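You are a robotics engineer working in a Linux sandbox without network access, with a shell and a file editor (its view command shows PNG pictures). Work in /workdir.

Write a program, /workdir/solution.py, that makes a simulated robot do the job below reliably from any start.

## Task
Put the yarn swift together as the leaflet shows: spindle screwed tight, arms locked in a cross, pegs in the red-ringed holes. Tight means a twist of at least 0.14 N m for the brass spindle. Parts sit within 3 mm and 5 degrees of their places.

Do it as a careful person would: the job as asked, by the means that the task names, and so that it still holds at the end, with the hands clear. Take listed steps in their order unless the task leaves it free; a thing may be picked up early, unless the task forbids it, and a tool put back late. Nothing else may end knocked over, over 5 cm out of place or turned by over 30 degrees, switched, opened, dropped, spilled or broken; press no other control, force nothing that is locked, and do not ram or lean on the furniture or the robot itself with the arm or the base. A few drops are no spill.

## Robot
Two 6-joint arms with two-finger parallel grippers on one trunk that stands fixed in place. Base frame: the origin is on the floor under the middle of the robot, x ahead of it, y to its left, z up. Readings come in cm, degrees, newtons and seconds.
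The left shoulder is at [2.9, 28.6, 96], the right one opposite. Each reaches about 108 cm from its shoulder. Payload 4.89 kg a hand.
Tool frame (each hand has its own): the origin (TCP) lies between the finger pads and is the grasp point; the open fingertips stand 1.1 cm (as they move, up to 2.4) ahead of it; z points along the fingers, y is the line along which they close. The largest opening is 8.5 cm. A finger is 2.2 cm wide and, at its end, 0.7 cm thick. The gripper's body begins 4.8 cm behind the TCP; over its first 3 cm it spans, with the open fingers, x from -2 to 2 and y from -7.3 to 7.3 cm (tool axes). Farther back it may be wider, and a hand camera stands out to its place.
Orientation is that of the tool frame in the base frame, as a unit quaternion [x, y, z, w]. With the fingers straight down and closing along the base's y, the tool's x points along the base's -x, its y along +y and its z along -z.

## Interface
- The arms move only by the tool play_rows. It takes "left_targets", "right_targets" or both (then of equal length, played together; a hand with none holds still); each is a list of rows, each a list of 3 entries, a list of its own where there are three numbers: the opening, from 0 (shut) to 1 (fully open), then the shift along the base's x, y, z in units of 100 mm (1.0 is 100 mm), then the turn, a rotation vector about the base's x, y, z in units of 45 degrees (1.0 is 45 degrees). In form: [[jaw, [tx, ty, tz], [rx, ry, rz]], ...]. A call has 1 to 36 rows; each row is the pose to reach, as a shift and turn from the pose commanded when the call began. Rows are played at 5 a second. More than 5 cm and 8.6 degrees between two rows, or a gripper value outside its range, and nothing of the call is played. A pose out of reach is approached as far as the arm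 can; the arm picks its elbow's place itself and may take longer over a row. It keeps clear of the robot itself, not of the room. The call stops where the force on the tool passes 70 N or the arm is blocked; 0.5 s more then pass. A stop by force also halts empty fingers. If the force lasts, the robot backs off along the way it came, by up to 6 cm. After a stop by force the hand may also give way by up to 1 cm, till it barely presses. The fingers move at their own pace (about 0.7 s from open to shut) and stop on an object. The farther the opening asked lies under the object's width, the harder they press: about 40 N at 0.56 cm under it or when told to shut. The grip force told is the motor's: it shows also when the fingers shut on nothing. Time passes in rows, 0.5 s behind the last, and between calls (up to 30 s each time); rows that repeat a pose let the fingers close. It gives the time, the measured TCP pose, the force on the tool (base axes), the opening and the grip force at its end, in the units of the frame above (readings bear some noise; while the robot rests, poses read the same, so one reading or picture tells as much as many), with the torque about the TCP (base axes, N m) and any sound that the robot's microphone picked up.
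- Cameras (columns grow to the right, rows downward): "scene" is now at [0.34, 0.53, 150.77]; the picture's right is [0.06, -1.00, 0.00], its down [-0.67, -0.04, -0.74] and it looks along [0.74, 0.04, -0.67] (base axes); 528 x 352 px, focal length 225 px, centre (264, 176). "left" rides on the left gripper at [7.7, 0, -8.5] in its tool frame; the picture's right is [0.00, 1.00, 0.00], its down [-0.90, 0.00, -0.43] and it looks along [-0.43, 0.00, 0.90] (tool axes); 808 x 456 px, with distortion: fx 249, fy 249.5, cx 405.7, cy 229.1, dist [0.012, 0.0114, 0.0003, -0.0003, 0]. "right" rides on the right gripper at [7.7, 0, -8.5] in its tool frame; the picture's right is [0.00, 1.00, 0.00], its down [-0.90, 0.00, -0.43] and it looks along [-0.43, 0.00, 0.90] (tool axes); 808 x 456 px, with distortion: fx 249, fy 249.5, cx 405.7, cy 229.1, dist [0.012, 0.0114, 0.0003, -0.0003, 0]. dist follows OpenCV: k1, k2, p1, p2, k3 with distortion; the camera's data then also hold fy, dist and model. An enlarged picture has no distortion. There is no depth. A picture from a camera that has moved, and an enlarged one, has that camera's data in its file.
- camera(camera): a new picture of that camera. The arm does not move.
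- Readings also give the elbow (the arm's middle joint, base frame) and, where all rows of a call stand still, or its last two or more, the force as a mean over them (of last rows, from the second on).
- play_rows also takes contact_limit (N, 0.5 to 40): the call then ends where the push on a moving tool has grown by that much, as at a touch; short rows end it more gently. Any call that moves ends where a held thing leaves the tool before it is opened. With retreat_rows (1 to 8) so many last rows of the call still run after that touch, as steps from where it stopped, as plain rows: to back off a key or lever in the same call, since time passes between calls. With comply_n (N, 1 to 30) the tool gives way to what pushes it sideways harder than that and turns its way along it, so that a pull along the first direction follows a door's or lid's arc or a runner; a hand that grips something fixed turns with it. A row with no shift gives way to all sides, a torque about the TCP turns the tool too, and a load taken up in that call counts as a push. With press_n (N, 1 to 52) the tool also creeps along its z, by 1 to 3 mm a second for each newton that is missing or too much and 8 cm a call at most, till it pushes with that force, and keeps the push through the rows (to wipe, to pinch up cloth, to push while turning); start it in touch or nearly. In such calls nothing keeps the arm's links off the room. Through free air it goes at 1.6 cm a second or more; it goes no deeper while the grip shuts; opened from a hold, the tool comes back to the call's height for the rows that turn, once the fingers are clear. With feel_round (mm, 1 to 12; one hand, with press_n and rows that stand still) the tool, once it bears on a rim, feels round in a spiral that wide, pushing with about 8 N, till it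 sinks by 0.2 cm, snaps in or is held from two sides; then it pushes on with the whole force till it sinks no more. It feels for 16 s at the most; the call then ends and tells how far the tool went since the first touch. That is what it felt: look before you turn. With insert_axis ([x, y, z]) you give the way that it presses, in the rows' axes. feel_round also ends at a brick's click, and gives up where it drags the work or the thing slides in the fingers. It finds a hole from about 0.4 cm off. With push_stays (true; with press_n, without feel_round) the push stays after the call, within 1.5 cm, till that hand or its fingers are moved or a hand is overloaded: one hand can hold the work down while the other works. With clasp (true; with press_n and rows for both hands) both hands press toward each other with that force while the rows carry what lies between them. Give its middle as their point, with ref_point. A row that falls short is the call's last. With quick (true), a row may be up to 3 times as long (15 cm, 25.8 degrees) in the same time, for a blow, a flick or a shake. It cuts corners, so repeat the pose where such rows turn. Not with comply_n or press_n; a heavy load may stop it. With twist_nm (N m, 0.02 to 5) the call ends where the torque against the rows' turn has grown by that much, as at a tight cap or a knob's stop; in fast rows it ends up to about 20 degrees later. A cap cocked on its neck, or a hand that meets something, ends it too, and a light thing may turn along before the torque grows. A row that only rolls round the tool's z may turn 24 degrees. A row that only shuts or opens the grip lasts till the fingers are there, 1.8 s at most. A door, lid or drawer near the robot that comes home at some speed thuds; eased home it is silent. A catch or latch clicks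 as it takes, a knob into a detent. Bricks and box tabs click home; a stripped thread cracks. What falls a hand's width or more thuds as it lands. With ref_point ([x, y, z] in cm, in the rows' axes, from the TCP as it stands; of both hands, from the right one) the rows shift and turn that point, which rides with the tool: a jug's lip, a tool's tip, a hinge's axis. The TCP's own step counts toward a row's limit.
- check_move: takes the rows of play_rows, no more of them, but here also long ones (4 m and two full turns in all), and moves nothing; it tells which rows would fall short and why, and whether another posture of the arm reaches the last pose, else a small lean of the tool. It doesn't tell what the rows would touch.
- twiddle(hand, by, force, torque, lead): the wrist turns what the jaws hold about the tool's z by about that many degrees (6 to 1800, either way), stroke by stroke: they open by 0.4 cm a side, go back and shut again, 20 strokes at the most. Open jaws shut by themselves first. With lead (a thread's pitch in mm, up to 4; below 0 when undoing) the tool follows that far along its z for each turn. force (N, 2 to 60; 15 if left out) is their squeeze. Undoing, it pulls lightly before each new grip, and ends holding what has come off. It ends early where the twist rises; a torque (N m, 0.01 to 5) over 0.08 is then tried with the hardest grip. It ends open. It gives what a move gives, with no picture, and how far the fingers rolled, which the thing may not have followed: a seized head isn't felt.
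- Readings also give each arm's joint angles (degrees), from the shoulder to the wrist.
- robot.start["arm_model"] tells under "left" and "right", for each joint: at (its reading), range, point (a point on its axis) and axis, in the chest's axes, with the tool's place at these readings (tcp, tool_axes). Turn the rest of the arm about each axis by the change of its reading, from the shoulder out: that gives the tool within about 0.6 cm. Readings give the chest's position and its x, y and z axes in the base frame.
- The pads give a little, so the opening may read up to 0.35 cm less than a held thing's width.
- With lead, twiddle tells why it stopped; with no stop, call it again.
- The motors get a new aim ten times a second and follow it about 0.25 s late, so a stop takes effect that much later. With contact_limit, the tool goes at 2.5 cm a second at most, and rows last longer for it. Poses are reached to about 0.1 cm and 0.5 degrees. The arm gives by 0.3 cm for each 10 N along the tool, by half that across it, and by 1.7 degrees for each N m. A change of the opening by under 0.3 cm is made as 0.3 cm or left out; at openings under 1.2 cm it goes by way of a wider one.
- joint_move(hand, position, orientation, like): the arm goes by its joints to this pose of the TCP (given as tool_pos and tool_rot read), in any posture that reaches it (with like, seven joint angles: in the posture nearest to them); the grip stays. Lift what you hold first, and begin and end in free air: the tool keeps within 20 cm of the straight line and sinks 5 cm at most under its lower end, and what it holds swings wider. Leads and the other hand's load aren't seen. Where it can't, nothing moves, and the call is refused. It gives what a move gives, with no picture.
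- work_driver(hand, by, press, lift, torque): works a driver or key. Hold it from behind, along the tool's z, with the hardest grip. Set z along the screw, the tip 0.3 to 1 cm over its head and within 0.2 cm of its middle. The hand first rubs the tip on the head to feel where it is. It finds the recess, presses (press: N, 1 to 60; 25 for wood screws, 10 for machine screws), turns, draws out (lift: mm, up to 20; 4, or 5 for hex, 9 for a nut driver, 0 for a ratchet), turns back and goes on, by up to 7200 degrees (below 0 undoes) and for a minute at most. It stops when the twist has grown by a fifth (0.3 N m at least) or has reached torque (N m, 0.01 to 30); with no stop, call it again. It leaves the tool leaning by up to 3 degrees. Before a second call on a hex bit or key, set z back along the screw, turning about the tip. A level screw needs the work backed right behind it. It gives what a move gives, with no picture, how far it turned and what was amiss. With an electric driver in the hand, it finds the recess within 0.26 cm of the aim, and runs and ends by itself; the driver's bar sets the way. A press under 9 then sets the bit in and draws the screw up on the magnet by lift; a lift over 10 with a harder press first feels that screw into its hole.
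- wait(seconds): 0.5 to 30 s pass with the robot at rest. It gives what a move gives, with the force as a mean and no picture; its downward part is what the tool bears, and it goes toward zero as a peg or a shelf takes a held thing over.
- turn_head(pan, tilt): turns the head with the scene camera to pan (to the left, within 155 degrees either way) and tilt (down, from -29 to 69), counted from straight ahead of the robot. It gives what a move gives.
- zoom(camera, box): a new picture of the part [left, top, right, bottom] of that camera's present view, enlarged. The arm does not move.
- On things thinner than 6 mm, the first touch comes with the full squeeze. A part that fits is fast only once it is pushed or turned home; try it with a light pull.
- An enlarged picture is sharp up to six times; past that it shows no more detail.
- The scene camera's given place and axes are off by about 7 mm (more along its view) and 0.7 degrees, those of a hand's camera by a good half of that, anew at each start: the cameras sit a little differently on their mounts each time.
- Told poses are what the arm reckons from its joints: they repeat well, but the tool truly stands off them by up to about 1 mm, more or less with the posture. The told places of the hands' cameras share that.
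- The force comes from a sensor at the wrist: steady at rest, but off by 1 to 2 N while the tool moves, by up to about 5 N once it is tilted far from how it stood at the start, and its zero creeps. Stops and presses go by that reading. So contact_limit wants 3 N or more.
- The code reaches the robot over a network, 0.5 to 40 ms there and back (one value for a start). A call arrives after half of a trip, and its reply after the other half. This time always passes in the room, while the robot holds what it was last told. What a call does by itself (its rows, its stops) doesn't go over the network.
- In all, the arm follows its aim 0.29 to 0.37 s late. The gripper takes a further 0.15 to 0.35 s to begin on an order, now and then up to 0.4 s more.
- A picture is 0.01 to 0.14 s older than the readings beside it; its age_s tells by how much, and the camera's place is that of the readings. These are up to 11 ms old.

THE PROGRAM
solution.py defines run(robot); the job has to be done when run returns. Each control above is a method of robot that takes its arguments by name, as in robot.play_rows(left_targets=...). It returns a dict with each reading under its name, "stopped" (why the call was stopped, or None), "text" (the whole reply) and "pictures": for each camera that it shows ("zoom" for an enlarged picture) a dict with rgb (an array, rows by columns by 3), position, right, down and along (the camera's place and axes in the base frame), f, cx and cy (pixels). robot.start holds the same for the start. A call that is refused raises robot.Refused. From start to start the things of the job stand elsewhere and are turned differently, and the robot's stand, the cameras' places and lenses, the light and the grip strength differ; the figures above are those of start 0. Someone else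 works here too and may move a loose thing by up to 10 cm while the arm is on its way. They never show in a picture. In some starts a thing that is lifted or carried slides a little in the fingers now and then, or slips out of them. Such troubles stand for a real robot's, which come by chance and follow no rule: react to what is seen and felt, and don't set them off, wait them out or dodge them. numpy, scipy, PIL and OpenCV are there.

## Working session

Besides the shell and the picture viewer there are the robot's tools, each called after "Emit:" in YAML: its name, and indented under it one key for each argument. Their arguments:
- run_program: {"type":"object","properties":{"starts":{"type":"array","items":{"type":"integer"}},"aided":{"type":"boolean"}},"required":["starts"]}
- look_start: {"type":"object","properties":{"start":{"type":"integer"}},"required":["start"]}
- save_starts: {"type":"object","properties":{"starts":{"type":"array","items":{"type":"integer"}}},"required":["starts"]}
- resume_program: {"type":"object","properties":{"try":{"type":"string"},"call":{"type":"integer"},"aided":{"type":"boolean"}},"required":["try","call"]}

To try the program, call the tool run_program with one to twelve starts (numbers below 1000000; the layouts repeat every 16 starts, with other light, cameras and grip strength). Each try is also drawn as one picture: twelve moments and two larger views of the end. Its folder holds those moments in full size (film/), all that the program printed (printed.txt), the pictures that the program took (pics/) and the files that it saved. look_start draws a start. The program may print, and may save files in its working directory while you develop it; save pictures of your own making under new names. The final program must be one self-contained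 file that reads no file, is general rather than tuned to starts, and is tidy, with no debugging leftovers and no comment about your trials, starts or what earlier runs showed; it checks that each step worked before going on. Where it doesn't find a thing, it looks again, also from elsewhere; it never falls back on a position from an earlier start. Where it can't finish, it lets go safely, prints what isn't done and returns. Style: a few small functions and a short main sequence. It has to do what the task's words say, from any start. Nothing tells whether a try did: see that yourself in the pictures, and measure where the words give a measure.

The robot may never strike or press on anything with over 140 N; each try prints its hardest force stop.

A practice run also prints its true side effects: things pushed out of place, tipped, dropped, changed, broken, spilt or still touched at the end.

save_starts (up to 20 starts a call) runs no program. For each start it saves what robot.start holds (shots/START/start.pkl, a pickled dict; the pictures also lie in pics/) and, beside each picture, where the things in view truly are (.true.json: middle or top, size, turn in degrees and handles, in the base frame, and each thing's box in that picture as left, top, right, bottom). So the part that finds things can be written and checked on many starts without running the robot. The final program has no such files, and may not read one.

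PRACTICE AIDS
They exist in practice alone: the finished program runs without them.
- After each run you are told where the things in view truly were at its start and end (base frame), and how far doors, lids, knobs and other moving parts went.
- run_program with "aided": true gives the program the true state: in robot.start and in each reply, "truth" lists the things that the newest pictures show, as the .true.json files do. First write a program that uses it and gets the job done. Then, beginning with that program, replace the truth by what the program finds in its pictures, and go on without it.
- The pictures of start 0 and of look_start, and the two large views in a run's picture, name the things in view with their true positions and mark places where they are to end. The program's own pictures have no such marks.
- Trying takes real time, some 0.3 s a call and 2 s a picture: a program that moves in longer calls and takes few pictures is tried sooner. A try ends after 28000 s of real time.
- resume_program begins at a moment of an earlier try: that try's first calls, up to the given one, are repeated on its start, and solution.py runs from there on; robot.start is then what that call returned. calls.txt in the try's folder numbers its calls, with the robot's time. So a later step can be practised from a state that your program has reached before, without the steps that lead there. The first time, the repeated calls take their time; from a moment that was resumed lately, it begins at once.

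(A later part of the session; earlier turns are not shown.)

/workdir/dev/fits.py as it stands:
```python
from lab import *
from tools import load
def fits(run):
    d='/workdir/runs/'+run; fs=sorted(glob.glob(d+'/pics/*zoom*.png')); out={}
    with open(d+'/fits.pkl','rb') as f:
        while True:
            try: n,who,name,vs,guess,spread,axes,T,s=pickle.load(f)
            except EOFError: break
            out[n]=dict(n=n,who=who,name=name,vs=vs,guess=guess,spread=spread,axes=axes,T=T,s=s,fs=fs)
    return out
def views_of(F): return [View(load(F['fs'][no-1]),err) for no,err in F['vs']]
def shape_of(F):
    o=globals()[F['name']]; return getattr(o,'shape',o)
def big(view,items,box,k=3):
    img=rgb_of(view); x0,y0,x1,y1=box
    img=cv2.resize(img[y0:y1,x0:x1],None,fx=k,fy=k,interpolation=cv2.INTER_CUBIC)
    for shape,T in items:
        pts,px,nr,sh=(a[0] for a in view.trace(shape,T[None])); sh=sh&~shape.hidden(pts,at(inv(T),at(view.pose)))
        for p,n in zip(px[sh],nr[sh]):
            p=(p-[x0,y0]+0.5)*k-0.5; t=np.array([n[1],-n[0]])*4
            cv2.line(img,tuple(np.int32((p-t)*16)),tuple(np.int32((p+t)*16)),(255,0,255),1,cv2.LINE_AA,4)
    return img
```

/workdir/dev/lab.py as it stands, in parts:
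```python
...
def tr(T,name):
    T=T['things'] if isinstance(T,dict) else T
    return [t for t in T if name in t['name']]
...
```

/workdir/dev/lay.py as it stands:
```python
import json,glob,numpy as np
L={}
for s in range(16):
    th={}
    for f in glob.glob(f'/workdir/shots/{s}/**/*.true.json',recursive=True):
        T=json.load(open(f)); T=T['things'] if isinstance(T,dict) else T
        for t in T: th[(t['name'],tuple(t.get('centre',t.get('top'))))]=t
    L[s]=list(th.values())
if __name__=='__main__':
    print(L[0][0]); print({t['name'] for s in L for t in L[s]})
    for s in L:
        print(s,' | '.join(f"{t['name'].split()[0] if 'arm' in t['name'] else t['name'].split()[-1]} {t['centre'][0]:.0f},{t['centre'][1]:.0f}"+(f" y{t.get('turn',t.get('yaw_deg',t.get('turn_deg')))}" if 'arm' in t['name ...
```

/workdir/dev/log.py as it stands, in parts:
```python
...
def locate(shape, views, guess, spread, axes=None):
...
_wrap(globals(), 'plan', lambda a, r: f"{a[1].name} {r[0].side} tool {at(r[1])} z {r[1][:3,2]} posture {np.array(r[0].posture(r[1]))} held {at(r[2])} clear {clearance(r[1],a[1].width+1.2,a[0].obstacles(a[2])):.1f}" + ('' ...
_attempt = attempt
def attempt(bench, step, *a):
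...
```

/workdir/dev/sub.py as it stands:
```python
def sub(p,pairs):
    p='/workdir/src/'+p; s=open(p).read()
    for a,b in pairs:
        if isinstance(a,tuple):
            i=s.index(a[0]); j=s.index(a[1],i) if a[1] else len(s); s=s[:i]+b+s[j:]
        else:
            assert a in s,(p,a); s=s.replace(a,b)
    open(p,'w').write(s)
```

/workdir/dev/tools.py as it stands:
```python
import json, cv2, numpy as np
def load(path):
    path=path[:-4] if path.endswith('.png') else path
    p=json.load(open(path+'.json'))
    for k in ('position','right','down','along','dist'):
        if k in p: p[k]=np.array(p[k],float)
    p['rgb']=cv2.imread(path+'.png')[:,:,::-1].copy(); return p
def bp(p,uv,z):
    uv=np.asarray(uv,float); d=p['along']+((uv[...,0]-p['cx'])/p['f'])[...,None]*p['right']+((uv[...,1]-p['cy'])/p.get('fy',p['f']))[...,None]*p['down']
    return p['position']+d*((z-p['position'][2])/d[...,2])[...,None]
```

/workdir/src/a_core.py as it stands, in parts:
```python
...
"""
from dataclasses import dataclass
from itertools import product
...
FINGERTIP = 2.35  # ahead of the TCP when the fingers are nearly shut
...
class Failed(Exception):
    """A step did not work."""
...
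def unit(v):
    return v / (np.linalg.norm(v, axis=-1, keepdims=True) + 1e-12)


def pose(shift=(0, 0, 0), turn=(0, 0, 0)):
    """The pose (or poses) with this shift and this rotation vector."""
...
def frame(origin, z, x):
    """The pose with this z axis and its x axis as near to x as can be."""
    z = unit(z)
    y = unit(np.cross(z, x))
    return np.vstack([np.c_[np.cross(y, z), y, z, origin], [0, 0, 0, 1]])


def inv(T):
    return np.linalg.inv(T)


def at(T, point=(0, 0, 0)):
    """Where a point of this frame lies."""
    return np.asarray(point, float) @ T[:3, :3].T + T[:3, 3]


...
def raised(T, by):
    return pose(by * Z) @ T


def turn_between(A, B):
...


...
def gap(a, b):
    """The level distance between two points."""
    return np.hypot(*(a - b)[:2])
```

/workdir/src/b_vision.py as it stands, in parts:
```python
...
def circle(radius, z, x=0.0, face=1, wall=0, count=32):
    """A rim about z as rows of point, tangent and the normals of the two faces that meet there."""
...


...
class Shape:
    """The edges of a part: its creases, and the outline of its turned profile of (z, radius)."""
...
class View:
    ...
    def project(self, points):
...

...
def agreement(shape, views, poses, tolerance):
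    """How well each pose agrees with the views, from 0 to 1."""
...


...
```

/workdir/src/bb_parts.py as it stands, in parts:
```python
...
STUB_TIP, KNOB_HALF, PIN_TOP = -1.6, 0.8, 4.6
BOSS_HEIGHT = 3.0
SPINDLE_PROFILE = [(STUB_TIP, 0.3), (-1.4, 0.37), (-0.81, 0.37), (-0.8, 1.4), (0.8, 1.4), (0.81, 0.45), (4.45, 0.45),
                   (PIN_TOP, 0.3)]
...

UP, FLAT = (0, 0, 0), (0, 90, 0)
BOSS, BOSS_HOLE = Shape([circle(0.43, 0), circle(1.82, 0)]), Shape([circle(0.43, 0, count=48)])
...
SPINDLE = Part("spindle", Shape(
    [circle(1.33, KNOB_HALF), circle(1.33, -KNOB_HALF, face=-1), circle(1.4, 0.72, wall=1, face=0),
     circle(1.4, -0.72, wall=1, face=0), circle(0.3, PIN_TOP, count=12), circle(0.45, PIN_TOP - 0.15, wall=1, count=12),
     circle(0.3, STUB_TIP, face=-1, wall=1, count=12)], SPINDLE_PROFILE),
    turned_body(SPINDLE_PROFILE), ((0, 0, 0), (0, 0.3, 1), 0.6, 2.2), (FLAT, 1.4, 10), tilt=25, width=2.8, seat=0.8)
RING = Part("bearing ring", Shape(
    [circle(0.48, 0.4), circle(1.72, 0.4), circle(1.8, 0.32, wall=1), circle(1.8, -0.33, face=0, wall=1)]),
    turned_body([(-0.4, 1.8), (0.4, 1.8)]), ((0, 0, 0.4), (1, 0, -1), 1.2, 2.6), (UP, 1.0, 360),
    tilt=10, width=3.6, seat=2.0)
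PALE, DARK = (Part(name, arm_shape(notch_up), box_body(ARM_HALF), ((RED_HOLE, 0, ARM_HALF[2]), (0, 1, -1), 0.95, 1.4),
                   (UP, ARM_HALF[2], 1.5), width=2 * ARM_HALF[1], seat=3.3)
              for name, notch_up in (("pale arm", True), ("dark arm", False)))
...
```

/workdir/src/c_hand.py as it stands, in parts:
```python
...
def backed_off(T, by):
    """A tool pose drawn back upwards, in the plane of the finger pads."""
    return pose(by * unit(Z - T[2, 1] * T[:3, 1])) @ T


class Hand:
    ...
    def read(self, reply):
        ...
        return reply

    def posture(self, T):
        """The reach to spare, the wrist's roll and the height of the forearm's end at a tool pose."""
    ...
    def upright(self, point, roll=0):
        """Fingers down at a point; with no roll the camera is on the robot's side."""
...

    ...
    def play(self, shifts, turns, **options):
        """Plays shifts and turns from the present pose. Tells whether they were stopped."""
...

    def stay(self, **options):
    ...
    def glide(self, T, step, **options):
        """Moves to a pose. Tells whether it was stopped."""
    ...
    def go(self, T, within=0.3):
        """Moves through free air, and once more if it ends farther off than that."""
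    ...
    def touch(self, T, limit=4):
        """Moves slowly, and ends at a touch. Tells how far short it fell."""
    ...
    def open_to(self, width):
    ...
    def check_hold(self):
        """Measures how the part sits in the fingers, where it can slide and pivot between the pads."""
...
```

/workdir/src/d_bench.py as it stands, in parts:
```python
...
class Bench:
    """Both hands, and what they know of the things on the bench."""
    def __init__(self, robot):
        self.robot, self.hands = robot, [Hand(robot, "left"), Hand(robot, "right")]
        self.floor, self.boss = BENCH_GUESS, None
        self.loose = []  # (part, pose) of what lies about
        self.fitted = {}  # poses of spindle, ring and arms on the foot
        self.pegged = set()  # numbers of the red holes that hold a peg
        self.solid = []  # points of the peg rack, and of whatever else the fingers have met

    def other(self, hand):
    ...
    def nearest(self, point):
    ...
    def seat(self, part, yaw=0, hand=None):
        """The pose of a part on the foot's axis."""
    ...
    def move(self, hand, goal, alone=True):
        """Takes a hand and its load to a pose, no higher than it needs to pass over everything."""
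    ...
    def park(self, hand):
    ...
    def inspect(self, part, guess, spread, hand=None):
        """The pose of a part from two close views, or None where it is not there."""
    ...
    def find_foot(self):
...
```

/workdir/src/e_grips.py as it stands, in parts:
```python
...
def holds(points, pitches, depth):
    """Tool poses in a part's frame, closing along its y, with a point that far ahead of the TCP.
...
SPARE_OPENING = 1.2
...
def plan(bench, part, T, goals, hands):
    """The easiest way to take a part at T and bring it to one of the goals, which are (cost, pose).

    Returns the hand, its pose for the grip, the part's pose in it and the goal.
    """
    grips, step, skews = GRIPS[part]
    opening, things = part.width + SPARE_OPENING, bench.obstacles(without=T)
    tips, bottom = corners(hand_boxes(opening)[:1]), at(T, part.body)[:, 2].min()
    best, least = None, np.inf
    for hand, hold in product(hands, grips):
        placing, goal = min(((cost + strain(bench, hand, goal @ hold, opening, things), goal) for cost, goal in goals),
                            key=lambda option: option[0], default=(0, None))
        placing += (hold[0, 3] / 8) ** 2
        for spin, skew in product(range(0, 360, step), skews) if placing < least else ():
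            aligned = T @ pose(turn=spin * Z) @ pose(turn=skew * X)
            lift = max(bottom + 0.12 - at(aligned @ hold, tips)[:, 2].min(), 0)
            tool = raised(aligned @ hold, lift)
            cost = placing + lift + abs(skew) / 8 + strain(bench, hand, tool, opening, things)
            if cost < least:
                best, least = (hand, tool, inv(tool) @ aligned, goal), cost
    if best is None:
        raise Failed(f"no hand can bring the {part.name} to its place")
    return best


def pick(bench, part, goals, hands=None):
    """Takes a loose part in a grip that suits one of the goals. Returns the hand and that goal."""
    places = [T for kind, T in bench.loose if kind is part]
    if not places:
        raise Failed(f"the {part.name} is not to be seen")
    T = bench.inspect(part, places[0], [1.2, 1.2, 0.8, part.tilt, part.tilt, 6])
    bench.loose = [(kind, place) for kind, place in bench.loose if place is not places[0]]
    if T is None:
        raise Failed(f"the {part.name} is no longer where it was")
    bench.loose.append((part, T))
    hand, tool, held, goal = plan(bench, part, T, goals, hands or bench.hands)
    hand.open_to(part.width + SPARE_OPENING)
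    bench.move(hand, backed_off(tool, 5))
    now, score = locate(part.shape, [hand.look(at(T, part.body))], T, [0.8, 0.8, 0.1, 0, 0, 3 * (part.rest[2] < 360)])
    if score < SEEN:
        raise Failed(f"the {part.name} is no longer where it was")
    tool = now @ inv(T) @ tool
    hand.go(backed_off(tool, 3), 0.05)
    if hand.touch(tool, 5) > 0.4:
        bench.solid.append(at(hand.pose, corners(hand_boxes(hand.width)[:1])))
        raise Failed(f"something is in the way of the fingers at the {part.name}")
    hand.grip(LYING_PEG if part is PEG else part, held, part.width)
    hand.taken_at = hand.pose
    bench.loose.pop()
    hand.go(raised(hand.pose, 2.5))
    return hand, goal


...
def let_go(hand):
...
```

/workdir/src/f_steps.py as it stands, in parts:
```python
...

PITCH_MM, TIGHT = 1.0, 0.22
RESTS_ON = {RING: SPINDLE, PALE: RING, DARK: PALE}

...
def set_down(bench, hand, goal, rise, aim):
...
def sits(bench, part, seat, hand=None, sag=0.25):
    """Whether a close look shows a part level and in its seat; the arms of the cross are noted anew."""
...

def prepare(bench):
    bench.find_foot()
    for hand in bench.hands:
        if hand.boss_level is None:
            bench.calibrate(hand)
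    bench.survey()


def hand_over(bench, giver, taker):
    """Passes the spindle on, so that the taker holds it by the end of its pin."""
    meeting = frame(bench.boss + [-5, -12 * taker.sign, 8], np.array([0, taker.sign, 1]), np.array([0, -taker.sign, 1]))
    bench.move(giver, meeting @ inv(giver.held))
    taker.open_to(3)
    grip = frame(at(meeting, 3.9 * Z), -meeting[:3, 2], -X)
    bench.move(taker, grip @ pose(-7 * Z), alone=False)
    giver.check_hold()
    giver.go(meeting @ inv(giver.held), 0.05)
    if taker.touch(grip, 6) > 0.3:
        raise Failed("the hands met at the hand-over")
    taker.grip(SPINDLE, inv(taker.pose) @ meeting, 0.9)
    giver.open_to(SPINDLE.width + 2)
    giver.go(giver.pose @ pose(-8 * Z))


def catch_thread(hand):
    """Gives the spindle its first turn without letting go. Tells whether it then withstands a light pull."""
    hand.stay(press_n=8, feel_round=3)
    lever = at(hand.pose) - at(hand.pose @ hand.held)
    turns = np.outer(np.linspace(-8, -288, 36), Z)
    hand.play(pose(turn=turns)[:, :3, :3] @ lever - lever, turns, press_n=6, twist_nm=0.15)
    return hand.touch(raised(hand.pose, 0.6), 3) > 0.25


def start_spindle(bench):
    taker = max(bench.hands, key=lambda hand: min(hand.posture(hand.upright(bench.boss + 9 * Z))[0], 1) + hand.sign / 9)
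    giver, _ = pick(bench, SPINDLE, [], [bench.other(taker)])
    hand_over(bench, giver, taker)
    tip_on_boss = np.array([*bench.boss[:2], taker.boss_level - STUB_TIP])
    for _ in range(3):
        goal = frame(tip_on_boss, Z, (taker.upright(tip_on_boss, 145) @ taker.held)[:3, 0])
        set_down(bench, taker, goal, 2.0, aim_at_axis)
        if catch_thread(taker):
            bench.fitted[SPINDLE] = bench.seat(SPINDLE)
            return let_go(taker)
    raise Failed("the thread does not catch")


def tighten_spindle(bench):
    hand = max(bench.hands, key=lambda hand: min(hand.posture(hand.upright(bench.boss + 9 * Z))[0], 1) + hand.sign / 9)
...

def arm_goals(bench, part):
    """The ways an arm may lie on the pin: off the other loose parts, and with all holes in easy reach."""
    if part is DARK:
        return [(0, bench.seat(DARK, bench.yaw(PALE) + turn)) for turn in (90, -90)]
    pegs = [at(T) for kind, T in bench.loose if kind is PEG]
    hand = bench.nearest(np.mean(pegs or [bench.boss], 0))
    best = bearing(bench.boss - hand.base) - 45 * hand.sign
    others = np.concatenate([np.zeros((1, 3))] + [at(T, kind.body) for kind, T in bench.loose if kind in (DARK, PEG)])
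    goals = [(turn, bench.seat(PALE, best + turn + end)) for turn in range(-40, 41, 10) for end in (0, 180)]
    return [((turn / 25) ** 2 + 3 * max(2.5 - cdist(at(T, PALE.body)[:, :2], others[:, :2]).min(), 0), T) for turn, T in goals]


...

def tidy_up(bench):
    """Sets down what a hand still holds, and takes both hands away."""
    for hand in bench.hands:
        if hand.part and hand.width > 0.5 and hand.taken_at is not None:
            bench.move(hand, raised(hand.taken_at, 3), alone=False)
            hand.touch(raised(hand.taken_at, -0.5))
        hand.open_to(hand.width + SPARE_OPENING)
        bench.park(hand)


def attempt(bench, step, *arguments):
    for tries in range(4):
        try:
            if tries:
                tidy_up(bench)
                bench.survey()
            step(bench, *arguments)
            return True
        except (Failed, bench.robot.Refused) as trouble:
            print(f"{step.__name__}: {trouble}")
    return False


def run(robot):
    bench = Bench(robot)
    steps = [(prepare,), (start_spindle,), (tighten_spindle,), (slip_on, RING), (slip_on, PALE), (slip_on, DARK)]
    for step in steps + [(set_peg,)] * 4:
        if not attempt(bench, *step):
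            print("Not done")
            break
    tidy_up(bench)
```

View /workdir/v/a.png

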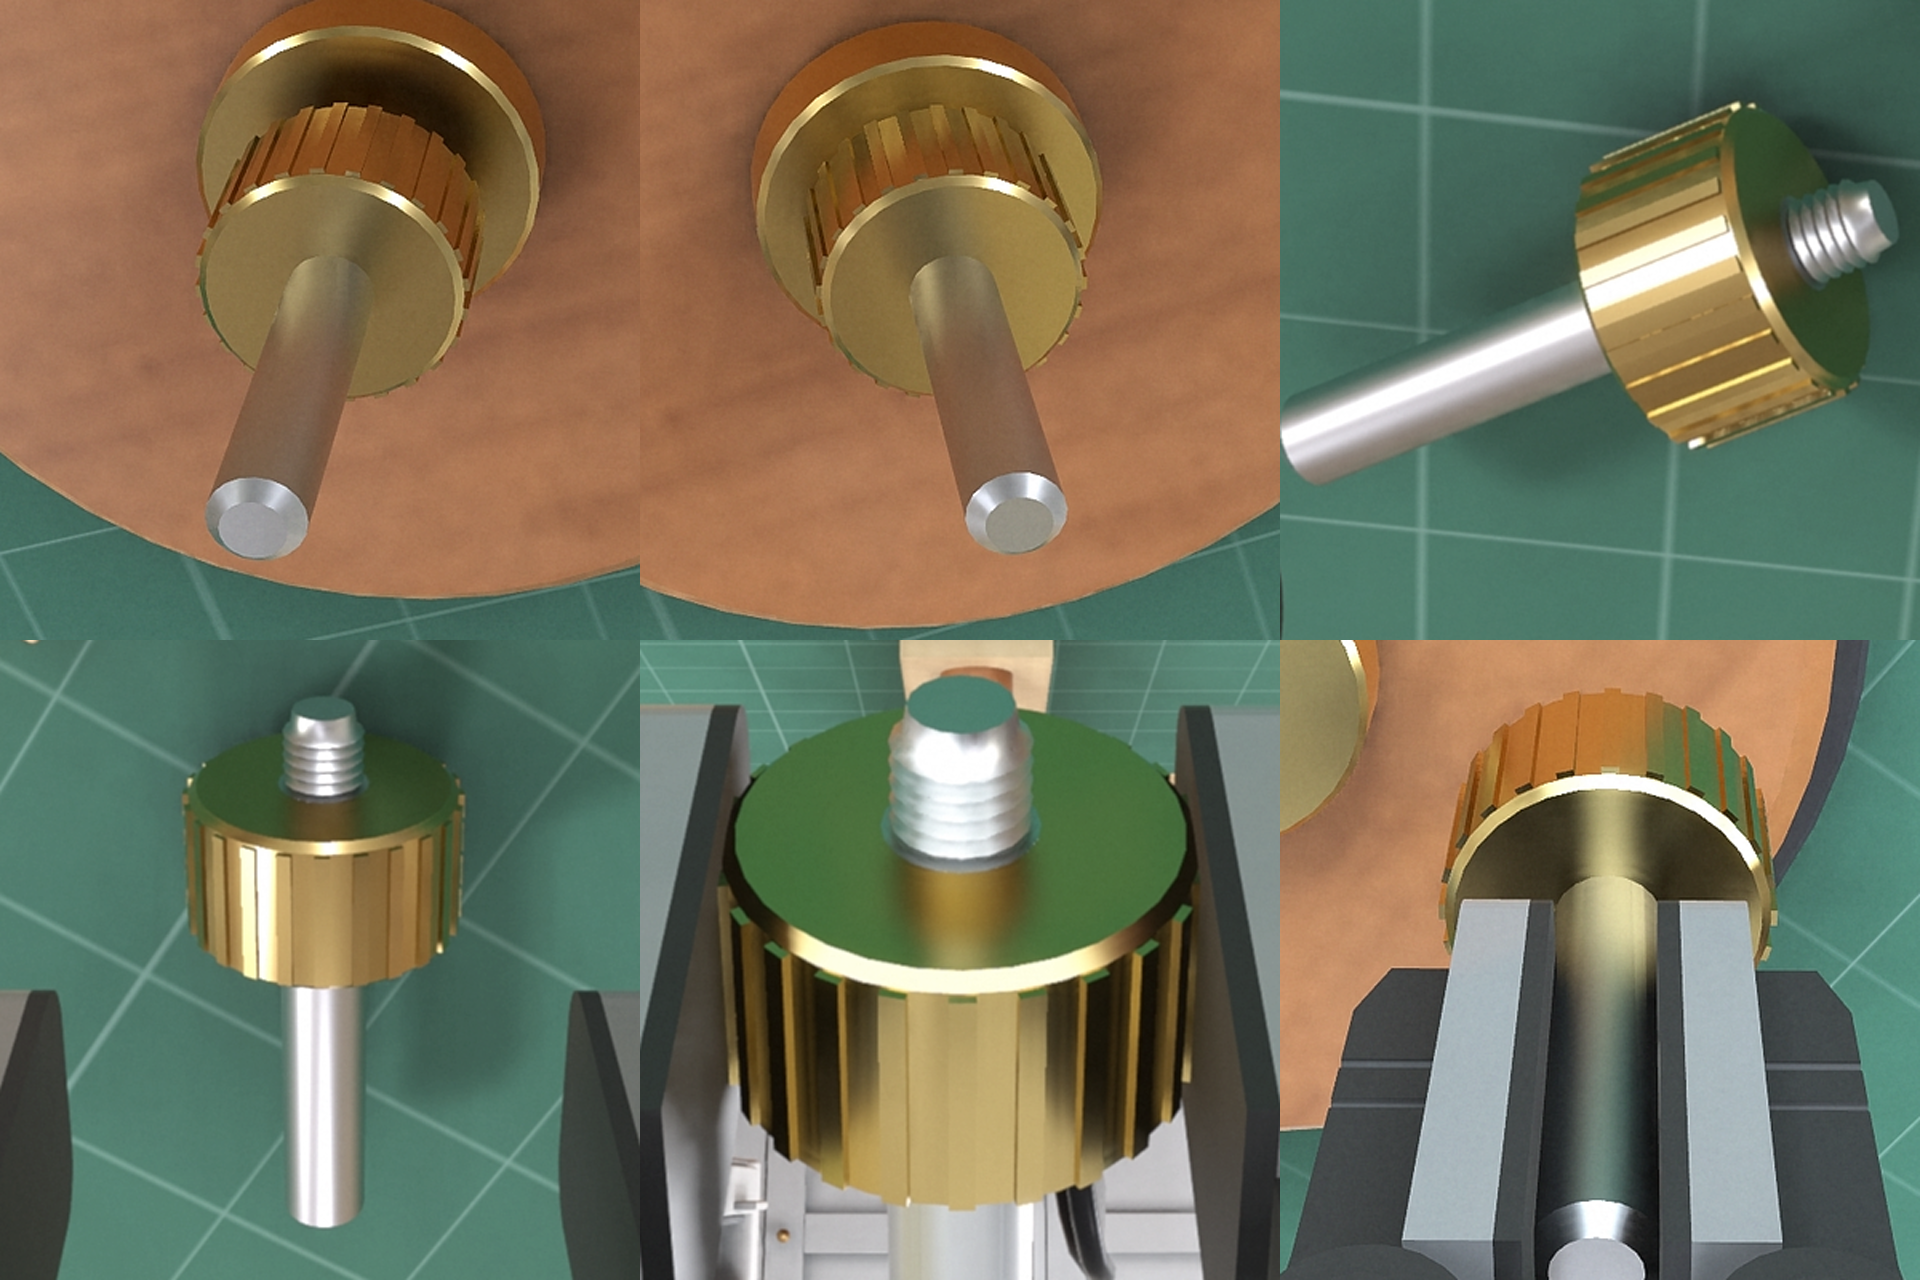

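```bash
cd /workdir/dev && cat > sp3.py <<'E'
from fits import *
names='rf rb zc rr pin ptop pz stub stip'.split()
def mk(p):
    rf,rb,zc,rr,pin,ptop,pz,stub,stip=p
    prof=[(-1.6,stip),(-1.4,stub),(-0.81,stub),(-0.8,rr),(0.8,rr),(0.81,pin),(pz,pin),(4.6,ptop)]
    return Shape([circle(rf,0.8),circle(rf,-0.8,face=-1),circle(rb,zc,wall=1,face=0),circle(rb,-zc,wall=1,face=0),
       circle(ptop,4.6,count=12),circle(pin,pz,wall=1,count=12),circle(stip,-1.6,face=-1,wall=1,count=12)],prof)
sets=[]
for run,ns in (('013_start0',(1,8,9)),('013_start14',(1,)),('013_start2',(1,5,9,13)),('013_start9',(1,))):
    F=fits(run)
    for n in ns: sets.append((views_of(F[n]),F[n]['T']))
p=np.array([1.29,1.36,0.72,1.39,0.45,0.28,4.42,0.39,0.28])
for it in range(3):
    sh=mk(p)
    sets=[(vs,locate(sh,vs,T,[0.15,0.15,0.15,1,1,1])[0]) for vs,T in sets]
    # scan each parameter
    for i,nm in enumerate(names):
        ds=np.arange(-0.06,0.061,0.01); sc=[]
        for d in ds:
            q=p.copy(); q[i]+=d; s=mk(q)
            sc.append(np.mean([agreement(s,vs,T[None],0.005)[0] for vs,T in sets]))
        sc=np.array(sc); 
        if it==2: print(nm,round(p[i],3),np.round((sc-sc.max())*1000).astype(int),round(sc.max(),3))
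        p[i]+=ds[sc.argmax()]
    print(p)
ims=[]
for vs,T in [sets[i] for i in (1,2,0)]:
    v=vs[0]; c=v.project(at(T,(0,0,1.3))).astype(int)
    x0=int(np.clip(c[0]-200,0,408)); y0=int(np.clip(c[1]-200,0,55))
    ims.append(big(v,[(mk(p),T)],(x0,y0,x0+400,y0+400),1.6))
cv2.imwrite('/workdir/v/a.png',np.hstack(ims))
E
python3 sp3.py
```

```text
[1.27 1.36 0.73 1.4  0.45 0.3  4.44 0.4  0.28]
[1.27 1.36 0.73 1.4  0.45 0.3  4.45 0.37 0.3 ]
rf 1.27 [-58 -47 -35 -21  -8  -1   0  -6 -18 -34 -44 -55 -60] 0.547
rb 1.36 [-63 -50 -35 -19  -7  -1   0  -3  -9 -16 -24 -31 -38] 0.547
zc 0.73 [-101  -85  -63  -39  -17   -4    0   -5  -15  -25  -34  -41  -48] 0.547
rr 1.4 [-14 -15 -14 -13 -10  -4   0  -1  -9 -23 -39 -54 -66] 0.547
pin 0.45 [-106  -92  -74  -50  -25   -6    0  -15  -44  -84 -122 -151 -168] 0.547
ptop 0.3 [-14 -12 -10  -6  -3   0   0  -3  -7 -12 -14 -18 -20] 0.547
pz 4.45 [-23 -20 -16 -11  -5  -2   0  -2  -5  -9 -14 -18 -20] 0.547
stub 0.37 [-5 -4 -3 -2 -1  0  0  0  0 -2 -2 -4 -5] 0.547
stip 0.3 [-5 -4 -2 -2  0  0 -1 -1 -2 -3 -3 -6 -7] 0.548
[1.27 1.36 0.73 1.4  0.45 0.29 4.45 0.38 0.29]
```

View /workdir/v/a.png

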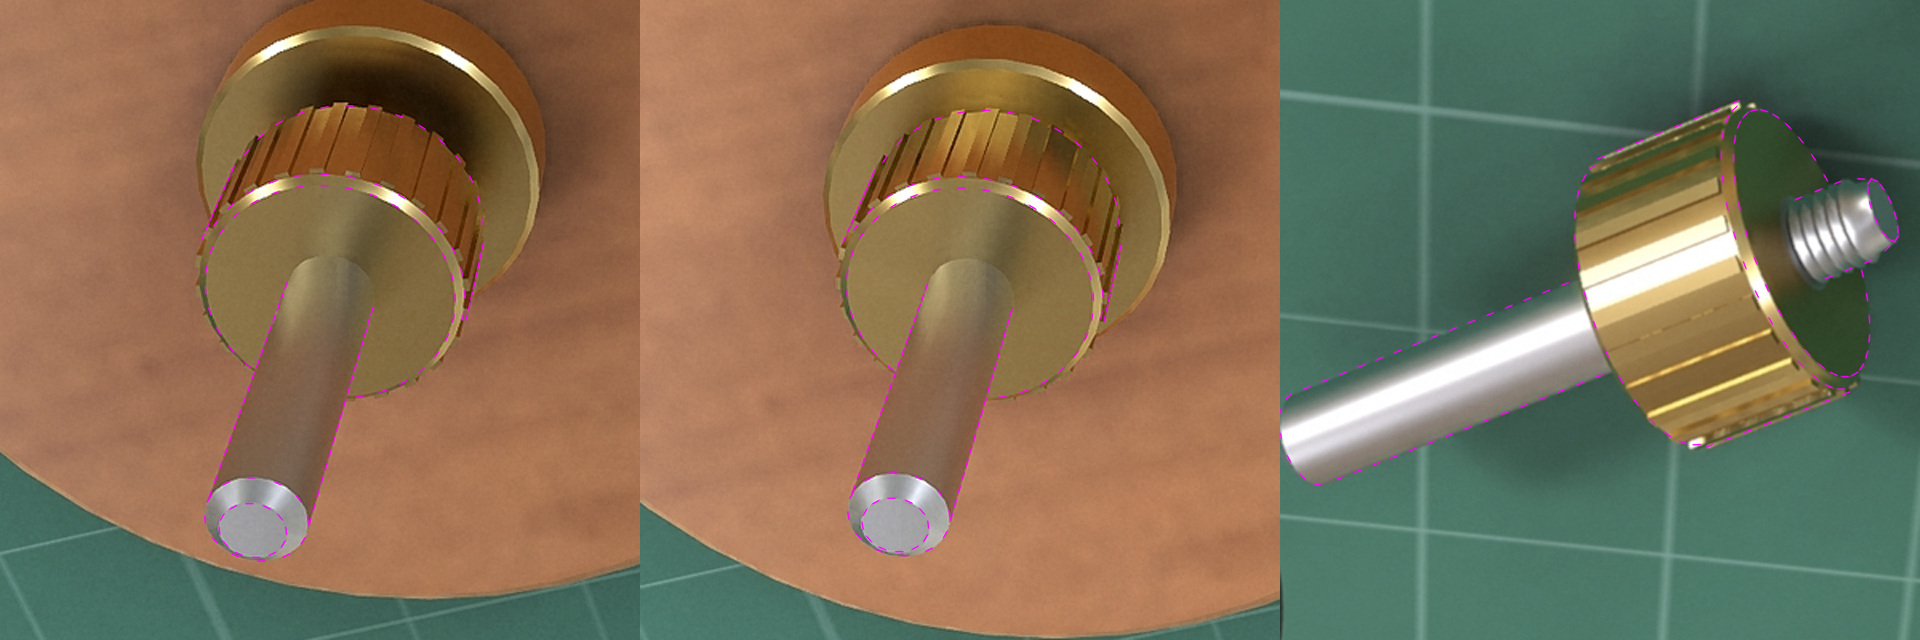

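```bash
cd /workdir/dev && python3 - <<'E'
from sub import sub
sub('bb_parts.py',[
("[(STUB_TIP, 0.3), (-1.4, 0.37), (-0.81, 0.37),","[(STUB_TIP, 0.29), (-1.4, 0.385), (-0.81, 0.385),"),
("""    [circle(1.33, KNOB_HALF), circle(1.33, -KNOB_HALF, face=-1), circle(1.4, 0.72, wall=1, face=0),
     circle(1.4, -0.72, wall=1, face=0), circle(0.3, PIN_TOP, count=12), circle(0.45, PIN_TOP - 0.15, wall=1, count=12),
     circle(0.3, STUB_TIP, face=-1, wall=1, count=12)], SPINDLE_PROFILE),""",
"""    [circle(1.265, KNOB_HALF), circle(1.265, -KNOB_HALF, face=-1), circle(1.355, 0.73, wall=1, face=0),
     circle(1.355, -0.73, wall=1, face=0), circle(0.3, PIN_TOP, count=16), circle(0.45, PIN_TOP - 0.15, wall=1, count=16),
     circle(0.29, STUB_TIP, face=-1, wall=1, count=16)], SPINDLE_PROFILE),"""),
])
E
cat > sp4.py <<'E'
from fits import *
ims=[]
for run,ns in (('013_start0',(3,6)),('013_start14',(3,6)),('013_start2',(3,7)),('013_start9',(3,))):
    F=fits(run)
    for n in ns:
        f=F[n]; vs=views_of(f); A=f['axes']
        for spread in ([0.4, 0.1, 0.4, 0.7, 4, 0.7], [1.5, 0.1, 1.5, 0.7, 25, 0.7],[0.6,0.6,0.6,0.7,4,0.7]):
            T,s=locate(SPINDLE.shape,vs,f['guess'],spread,A)
            print(run,n,round(s,2),A[:3,:3].T@(at(T)-at(f['guess'])),A[:3,:3].T@turn_between(f['guess'],T), 'tip',at(inv(A@pose(-Z)),at(T,(0,0,-1.6))))
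            if spread[0]==0.4 and run in('013_start0','013_start14'):
                v=vs[0]; ims.append(big(v,[(SPINDLE.shape,T)],(220,40,590,450),1.3))
cv2.imwrite('/workdir/v/a.png',np.hstack(ims))
E
python3 sp4.py
```

```text
013_start0 3 0.54 [ 0.058 -0.055  0.061] [0.005 0.213 0.195] tip [ 1.658 -0.05   1.156]
013_start0 3 0.54 [ 0.049 -0.054  0.081] [0.005 0.43  0.153] tip [ 1.649 -0.05   1.169]
013_start0 3 0.54 [ 0.047 -0.048  0.086] [ 0.     0.539 -0.033] tip [ 1.648 -0.049  1.172]
013_start0 6 0.47 [0.06  0.038 0.186] [ 0.164 -0.01   0.001] tip [0.131 0.029 5.685]
013_start0 6 0.28 [ 1.98   0.134 -0.896] [ 0.017 25.169  0.002] tip [2.732 0.129 4.447]
013_start0 6 0.47 [0.059 0.038 0.19 ] [ 0.171  0.019 -0.001] tip [0.131 0.029 5.688]
013_start14 3 0.52 [ 0.036  0.033 -0.008] [-0.009  0.428 -0.078] tip [1.638 0.005 1.29 ]
013_start14 3 0.51 [ 0.032  0.031 -0.001] [-0.008  0.498  0.03 ] tip [1.634 0.006 1.294]
013_start14 3 0.52 [ 0.04   0.034 -0.015] [-0.001  0.383 -0.106] tip [1.642 0.005 1.284]
013_start14 6 0.43 [0.029 0.021 0.153] [ 0.161 -0.232  0.002] tip [ 0.025 -0.002  5.661]
013_start14 6 0.35 [-0.776  0.059 -0.045] [ -0.282 -11.123  -0.028] tip [-1.082  0.049  5.432]
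013_start14 6 0.44 [0.028 0.021 0.158] [ 0.162 -0.182  0.001] tip [ 0.025 -0.002  5.666]
013_start2 3 0.18 [-0.112  0.11   0.108] [-0.067 -0.597 -0.127] tip [ 1.348 -0.287  2.426]
013_start2 3 0.14 [-2.045  0.083 -0.702] [ -0.086 -24.036   0.027] tip [-0.852 -0.309  2.208]
013_start2 3 0.5 [-0.015  0.418 -0.001] [-0.001  0.002 -0.044] tip [1.448 0.023 2.3  ]
013_start2 7 0.16 [-0.052  0.115 -0.147] [-0.086 -1.815 -0.044] tip [ 1.395 -0.316  2.235]
013_start2 7 0.19 [-0.051  0.123 -0.108] [-0.067 -0.434 -0.183] tip [ 1.405 -0.312  2.237]
013_start2 7 0.51 [-0.142  0.432  0.088] [ 0.03   1.236 -0.207] tip [ 1.323 -0.005  2.388]
013_start9 3 0.16 [-0.149  0.115  0.34 ] [-0.04  -2.514  0.422] tip [ 1.666 -0.343  2.193]
013_start9 3 0.12 [-1.252 -0.088 -0.583] [  0.085 -20.677   0.008] tip [ 0.567 -0.557  1.774]
013_start9 3 0.55 [-0.003  0.478  0.149] [ 0.005 -0.102  0.095] tip [1.8   0.011 1.935]
```

View /workdir/v/a.png

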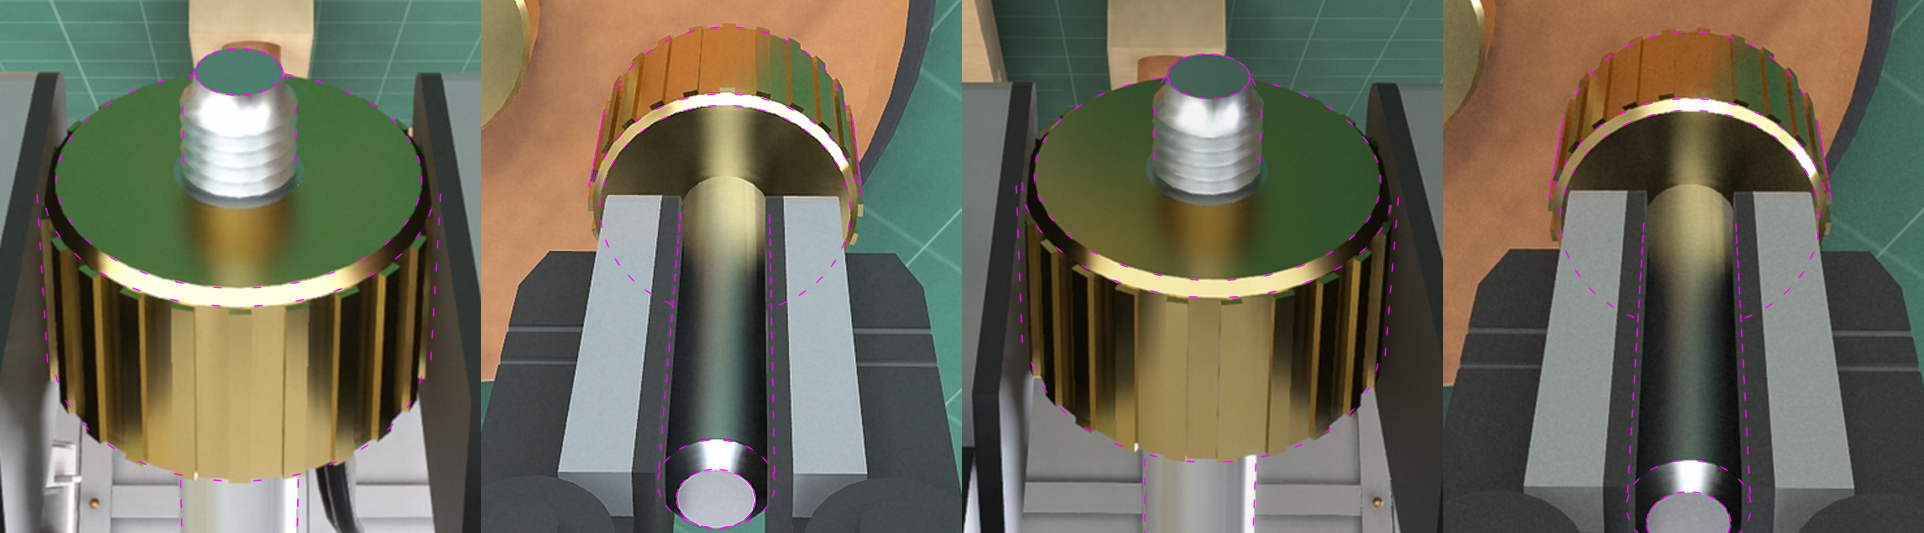

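```bash
cd /workdir/dev && cat lay2.py | head -40; cat > reach1.py <<'E'
from lab import *
import json
class R:
    def __init__(s,n): s.start=pickle.load(open(f'/workdir/shots/{n}/start.pkl','rb'))
for n in range(16):
    b=Bench(R(n)); T=json.load(open(glob.glob(f'/workdir/shots/{n}/pics/*scene*.true.json')[0]))
    boss=np.array(tr(T,'foot')[0]['centre'])+1.5*Z; sp=np.array(tr(T,'spindle')[0]['centre']) if tr(T,'spindle') else boss
    print(n,boss,[round(h.posture(h.upright(boss+k*Z))[0],1) for h in b.hands for k in (4,9)],'spindle',sp,[round(h.posture(h.upright(sp+5*Z))[0],1) for h in b.hands], b.hands[0].base)
E
python3 reach1.py
```

```text
from lay import L
import numpy as np, cv2
ims=[]
for s in L:
    im=np.full((300,520,3),255,np.uint8)
    def px(p): return (int(260-p[1]*4.2),int(290-(p[0]-55)*4.2))
    d={}
    for t in L[s]: d.setdefault(t['name'],[]).append(t)
    r=d['bearing ring'][0]['centre']; f=np.array(r[:2])+[4,31.5]
    cv2.circle(im,px(f),30,(0,100,200),1); cv2.circle(im,px(f),76,(200,200,200),1); cv2.circle(im,px(r),8,(0,0,0),1); cv2.rectangle(im,px(f+[-5.7,-25.2]),px(f+[-2.3,-21.8]),(0,150,150),1)
    for k in range(4): cv2.circle(im,px(f+[-5,20.6+4.8*k]),4,(0,0,255),-1)
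    for n,c in (('pale swift arm',(0,200,200)),('dark swift arm',(0,50,100))):
        t=d[n][0]; u=np.array([np.cos(np.radians(t['yaw'])),np.sin(np.radians(t['yaw']))]); C=np.array(t['centre'][:2])
        cv2.line(im,px(C-17*u),px(C+17*u),c,13)
    cv2.circle(im,px(d['brass spindle'][0]['centre']),8,(0,200,0),-1)
    for b in ((6,42),(6,-42)): cv2.circle(im,px(b),int(92.6*4.2),(255,150,150),1)
    cv2.putText(im,f"{s} foot {f}",(5,290),0,0.5,(0,0,0))
    ims.append(im); print(s,f,[(d[n][0]['centre'],d[n][0]['yaw'],d[n][0]['size']) for n in ('pale swift arm','dark swift arm')], d.get('yarn swift project board',[0])[0])
cv2.imwrite('/workdir/v/lay.png',np.vstack([np.hstack(ims[i:i+4]) for i in range(0,16,4)]))
0 [81.5  3.  78.1] [np.float64(7.1), np.float64(6.2), np.float64(4.1), np.float64(3.3)] spindle [ 83.4 -23.3  76.5] [np.float64(-9.2), np.float64(12.5)] [ 6. 42. 96.]
1 [81.5 -7.  78.1] [np.float64(2.0), np.float64(1.2), np.float64(8.8), np.float64(8.0)] spindle [ 73.6 -19.1  76.5] [np.float64(1.0), np.float64(20.8)] [ 6.01 42.01 96.  ]
2 [81.5  8.  78.1] [np.float64(9.2), np.float64(8.4), np.float64(1.5), np.float64(0.7)] spindle [ 78.6 -18.2  76.7] [np.float64(-2.3), np.float64(15.7)] [ 6.   42.01 95.98]Traceback (most recent call last):
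  File "/workdir/dev/reach1.py", line 7, in <module>
    boss=np.array(tr(T,'foot')[0]['centre'])+1.5*Z; sp=np.array(tr(T,'spindle')[0]['centre']) if tr(T,'spindle') else boss
                  ~~~~~~~~~~~~^^^
IndexError: list index out of range
```

```bash
cd /workdir/dev && cat > reach1.py <<'E'
from lab import *
from lay import L
class R:
    def __init__(s,n): s.start=pickle.load(open(f'/workdir/shots/{n}/start.pkl','rb'))
for n in range(16):
    b=Bench(R(n)); T=L[n]
    boss=np.array(tr(T,'bearing')[0]['centre'])+[4,31.5,1.8]; sp=np.array(tr(T,'spindle')[0]['centre'])
    print(n,boss,np.round([h.posture(h.upright(boss+k*Z))[0] for h in b.hands for k in (4,9)],1),'spindle',sp,np.round([h.posture(h.upright(sp+5*Z))[0] for h in b.hands],1), b.hands[0].base,b.hands[1].base)
E
python3 reach1.py
```

```text
0 [81.5  3.  78.1] [7.1 6.2 4.1 3.3] spindle [ 83.4 -23.3  76.5] [-9.2 12.5] [ 6. 42. 96.] [  6. -42.  96.]
1 [81.5 -7.  78.1] [2.  1.2 8.8 8. ] spindle [ 73.6 -19.1  76.5] [ 1.  20.8] [ 6.01 42.01 96.  ] [  6.01 -41.99  96.  ]
2 [81.5  8.  78.1] [9.2 8.4 1.5 0.7] spindle [ 78.6 -18.2  76.7] [-2.3 15.7] [ 6.   42.01 95.98] [  6.   -41.99  95.98]
3 [81.5 -2.  78.1] [4.7 3.8 6.6 5.8] spindle [ 80.6 -16.7  76.5] [-2.8 13.4] [ 6.   41.99 96.01] [  6.   -42.01  96.01]
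4 [81.5  8.  78.1] [9.3 8.4 1.5 0.7] spindle [ 81.8 -15.4  76.5] [-3.  11.8] [ 6.   41.98 96.01] [  6.   -42.02  96.01]
5 [81.5  3.  78.1] [7.1 6.2 4.1 3.3] spindle [ 85.3 -25.   76.5] [-11.8  11. ] [ 6.   42.   95.99] [  6.   -42.    95.99]
6 [81.5 -2.  78.1] [4.7 3.8 6.6 5.8] spindle [ 72.3 -28.2  76.5] [-4.5 24.5] [ 6.   42.   96.02] [  6.   -42.    96.02]
7 [81.5  8.  78.1] [9.2 8.4 1.5 0.7] spindle [75.4 -6.3 76.5] [ 7.6 14.1] [ 5.99 41.99 96.  ] [  5.99 -42.01  96.  ]
8 [81.5 -2.  78.1] [4.7 3.8 6.6 5.7] spindle [ 86.4 -27.9  76.5] [-14.5  10.5] [ 5.99 41.99 96.01] [  5.99 -42.01  96.01]
9 [86.5 -2.  78.1] [ 0.3 -0.5  2.2  1.4] spindle [ 77.6 -24.7  76.5] [-5.8 18.5] [ 6.02 42.   96.01] [  6.02 -42.    96.01]
10 [81.5  8.  78.1] [9.3 8.4 1.5 0.7] spindle [ 86.2 -15.   76.5] [-6.3  7.5] [ 6.01 41.99 96.  ] [  6.01 -42.01  96.  ]
11 [86.5  8.  78.1] [ 4.7  3.8 -2.7 -3.5] spindle [88.7 -3.3 76.5] [-2.2  0.8] [ 6.   42.   95.99] [  6.   -42.    95.99]
12 [81.5 13.  78.1] [11.2 10.3 -1.4 -2.1] spindle [80.5  2.2 76.5] [7.7 5.5] [ 6.   42.01 96.  ] [  6.   -41.99  96.  ]
13 [81.5 13.  78.1] [11.2 10.3 -1.4 -2.1] spindle [87.1 -8.  76.5] [-3.2  4.2] [ 6.02 42.   96.  ] [  6.02 -42.    96.  ]
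14 [81.5  3.  78.1] [7.1 6.2 4.1 3.3] spindle [78.8 -8.1 76.5] [ 3.7 11.8] [ 5.99 41.99 95.98] [  5.99 -42.01  95.98]
15 [81.5  3.  78.1] [7.1 6.2 4.1 3.3] spindle [ 73.9 -21.8  76.5] [-1.1 21.3] [ 5.99 41.98 96.  ] [  5.99 -42.02  96.  ]
```

```bash
cd /workdir/dev && python3 - <<'E'
from sub import sub
sub('bb_parts.py',[("UP, FLAT = (0, 0, 0), (0, 90, 0)","UP, FLAT = (0, 0, 0), (0, -90, 0)")])
sub('e_grips.py',[
("""            tool = raised(aligned @ hold, lift)
            cost = placing + lift + abs(skew) / 8""","""            tool = backed_off(aligned @ hold, lift)
            cost = placing + 3 * lift + abs(skew) / 8"""),
("""    hand.go(raised(hand.pose, 2.5))
    return hand, goal""","""    hand.go(raised(hand.pose, 2.5))
    hand.check_hold()
    return hand, goal"""),
])
sub('c_hand.py',[
('''    """A tool pose drawn back upwards, in the plane of the finger pads."""
    return pose(by * unit(Z - T[2, 1] * T[:3, 1])) @ T''','''    """A tool pose drawn up by that much, in the plane of the finger pads."""
    way = Z - T[2, 1] * T[:3, 1]
    return pose(by * way / max(way[2], 0.5)) @ T'''),
])
sub('d_bench.py',[
("""        self.pegged = set()""","""        self.tight = False
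        self.pegged = set()"""),
])
sub('f_steps.py',[
(("def hand_over","def arm_goals"),'''def hand_over(bench, giver, taker):
    """Passes the spindle on, so that the taker holds it by the end of its pin."""
    meeting = frame(bench.boss + [-5, -12 * taker.sign, 8], np.array([0, taker.sign, 1]), np.array([0, -taker.sign, 1]))
    grip = frame(at(meeting, 3.9 * Z), -meeting[:3, 2], -X)
    bench.move(giver, meeting @ inv(giver.held))
    giver.check_hold()
    giver.go(meeting @ inv(giver.held), 0.05)
    taker.open_to(3)
    bench.move(taker, grip @ pose(-7 * Z), alone=False)
    try:
        if taker.touch(grip, 6) > 0.3:
            raise Failed("the hands met at the hand-over")
        taker.grip(SPINDLE, inv(taker.pose) @ meeting, 0.9)
        giver.open_to(SPINDLE.width + 2)
    finally:
        empty = giver if taker.part else taker
        empty.go(empty.pose @ pose(-8 * Z))


def catch_thread(hand):
    """Gives the spindle its first turn without letting go. Tells whether it then withstands a light pull."""
    hand.stay(press_n=8, feel_round=3)
    lever = at(hand.pose) - at(hand.pose @ hand.held)
    turns = np.outer(np.linspace(-8, -288, 36), Z)
    hand.play(pose(turn=turns)[:, :3, :3] @ lever - lever, turns, press_n=6, twist_nm=0.15)
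    return hand.glide(raised(hand.pose, 1), 0.15, contact_limit=4) and hand.width > 0.5


def screwing_hand(bench):
    """The hand with the most reach to spare over the boss, unless the other one is needed to fetch the spindle."""
    able = [hand for hand in bench.hands if hand.posture(hand.upright(bench.boss + 9 * Z))[0] > 0.4]
    spindle = next((at(T) for part, T in bench.loose if part is SPINDLE), bench.boss)
    return max(able or [bench.nearest(bench.boss)], key=lambda hand: gap(hand.base, spindle))


def start_spindle(bench):
    taker = screwing_hand(bench)
    giver, _ = pick(bench, SPINDLE, [], [bench.other(taker)])
    hand_over(bench, giver, taker)
    tip_on_boss = np.array([*bench.boss[:2], taker.boss_level - STUB_TIP])
    for _ in range(3):
        goal = frame(tip_on_boss, Z, (taker.upright(tip_on_boss, 145) @ taker.held)[:3, 0])
        set_down(bench, taker, goal, 2.0, aim_at_axis)
        if catch_thread(taker):
            bench.fitted[SPINDLE] = bench.seat(SPINDLE)
            return let_go(taker)
    raise Failed("the thread does not catch")


def tighten_spindle(bench):
    hand = bench.nearest(bench.boss)
    T = bench.inspect(SPINDLE, raised(bench.seat(SPINDLE), 0.4), [0.5, 0.5, 0.8, 2, 2, 0], hand)
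    if T is None:
        del bench.fitted[SPINDLE]
        raise Failed("the spindle does not stand in the foot")
    grip = hand.upright(at(T) + 1.9 * Z)
    hand.open_to(SPINDLE.width + SPARE_OPENING)
    bench.move(hand, raised(grip, 5.5))
    if hand.touch(grip) > 0.3:
        raise Failed("something is in the way of the fingers at the knob")
    stop = None
    while not stop and hand.pose[2, 3] - FINGERTIP > hand.boss_level + 0.25:
        room = hand.pose[2, 3] - FINGERTIP - hand.boss_level - 0.15
        turn = min(3600 * room / PITCH_MM, 1800)
        stop = hand.read(bench.robot.twiddle(hand=hand.side, by=turn, force=20, torque=TIGHT, lead=PITCH_MM))["stopped"]
    let_go(hand)
    if "torque asked" not in (stop or "") or not sits(bench, SPINDLE, bench.seat(SPINDLE, 0, hand), hand, 0.15):
        raise Failed("the spindle is not tight on the boss")
    bench.tight = True


'''),
(("def tidy_up",None),'''def tidy_up(bench):
    """Takes both hands away, the empty one first, and puts back what the other still holds."""
    for hand in sorted(bench.hands, key=lambda hand: hand.part is not None):
        if hand.part and hand.width > 0.5 and hand.taken_at is not None:
            bench.move(hand, backed_off(hand.taken_at, 3), alone=False)
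            hand.touch(raised(hand.taken_at, -0.5))
        hand.open_to(hand.width + SPARE_OPENING)
        bench.park(hand)


def steps_left(bench):
    """What is still to do, in the leaflet's order, as (words, function, further arguments)."""
    steps = [(SPINDLE in bench.fitted, "set the spindle into the foot", start_spindle, []),
             (bench.tight, "screw the spindle tight", tighten_spindle, [])]
    steps += [(part in bench.fitted, f"put on the {part.name}", slip_on, [part]) for part in (RING, PALE, DARK)]
    steps += [(len(bench.pegged) > n, f"set peg {n + 1} of 4", set_peg, []) for n in range(4)]
    return [step for done, *step in steps if not done]


def run(robot):
    bench = Bench(robot)
    for _ in range(ROUNDS):
        try:
            prepare(bench)
            if not steps_left(bench):
                break
            for _, step, arguments in steps_left(bench):
                step(bench, *arguments)
        except (Failed, robot.Refused) as trouble:
            print(f"Looking again, since {trouble}")
        with suppress(Failed, robot.Refused):
            tidy_up(bench)
    for words, _, _ in steps_left(bench):
        print("Not done:", words)
'''),
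("PITCH_MM, TIGHT = 1.0, 0.22","PITCH_MM, TIGHT = 1.0, 0.22\nROUNDS = 4"),
("""def prepare(bench):
    bench.find_foot()""","""def prepare(bench):
    if bench.boss is None:
        bench.find_foot()"""),
("""            prepare(bench)
            if not steps_left(bench):
                break
""","""            if not steps_left(bench):
                break
            prepare(bench)
"""),
])
sub('a_core.py',[("from dataclasses","from contextlib import suppress\nfrom dataclasses")])
s=open('log.py').read()
s=s[:s.index('_attempt = attempt')]+'''def _announce(name):
    f = globals()[name]
    def g(bench, *a):
        print(f"== t{_last.get('t')} cpu {_time.process_time():.0f} {name} {[getattr(x,'name',x) for x in a]}")
        return f(bench, *a)
    globals()[name] = g
for _k in ('prepare', 'start_spindle', 'tighten_spindle', 'slip_on', 'set_peg', 'tidy_up'): _announce(_k)
'''
open('log.py','w').write(s)
E
cd /workdir && ./build.sh dev/log.py && python3 -c "import solution"; tail -5 runs/013_start14/printed.txt | cut -c1-300; ls runs/013_start14 | grep -v fit
```

```text
 1097  6911 53595 solution.py
tighten_spindle: the spindle does not stand in the foot
  t405.6 survey (24.3s): boss [81.61  2.95 78.09] block[ 77.54 -20.02  75.86] bearing ring[ 77.55 -28.46  76.32] pale arm[83.39 30.17 76.  ] dark arm[ 92.76 -19.52  76.07] peg[76.58 23.58 76.87] peg[76.59 33.17 76.82] peg[76.59 38.01 76.79] peg[76.58 28.37 76.84]
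  #11 t440.2 inspect SPINDLE score 0.10 at [81.13  3.36 78.97] moved [-0.48  0.41 -0.32] turned [0.15 1.28 0.  ] pics [56, 57]
tighten_spindle: the spindle does not stand in the foot
Not done
calls.txt
film
film.png
pics
printed.txt
solution.py
```

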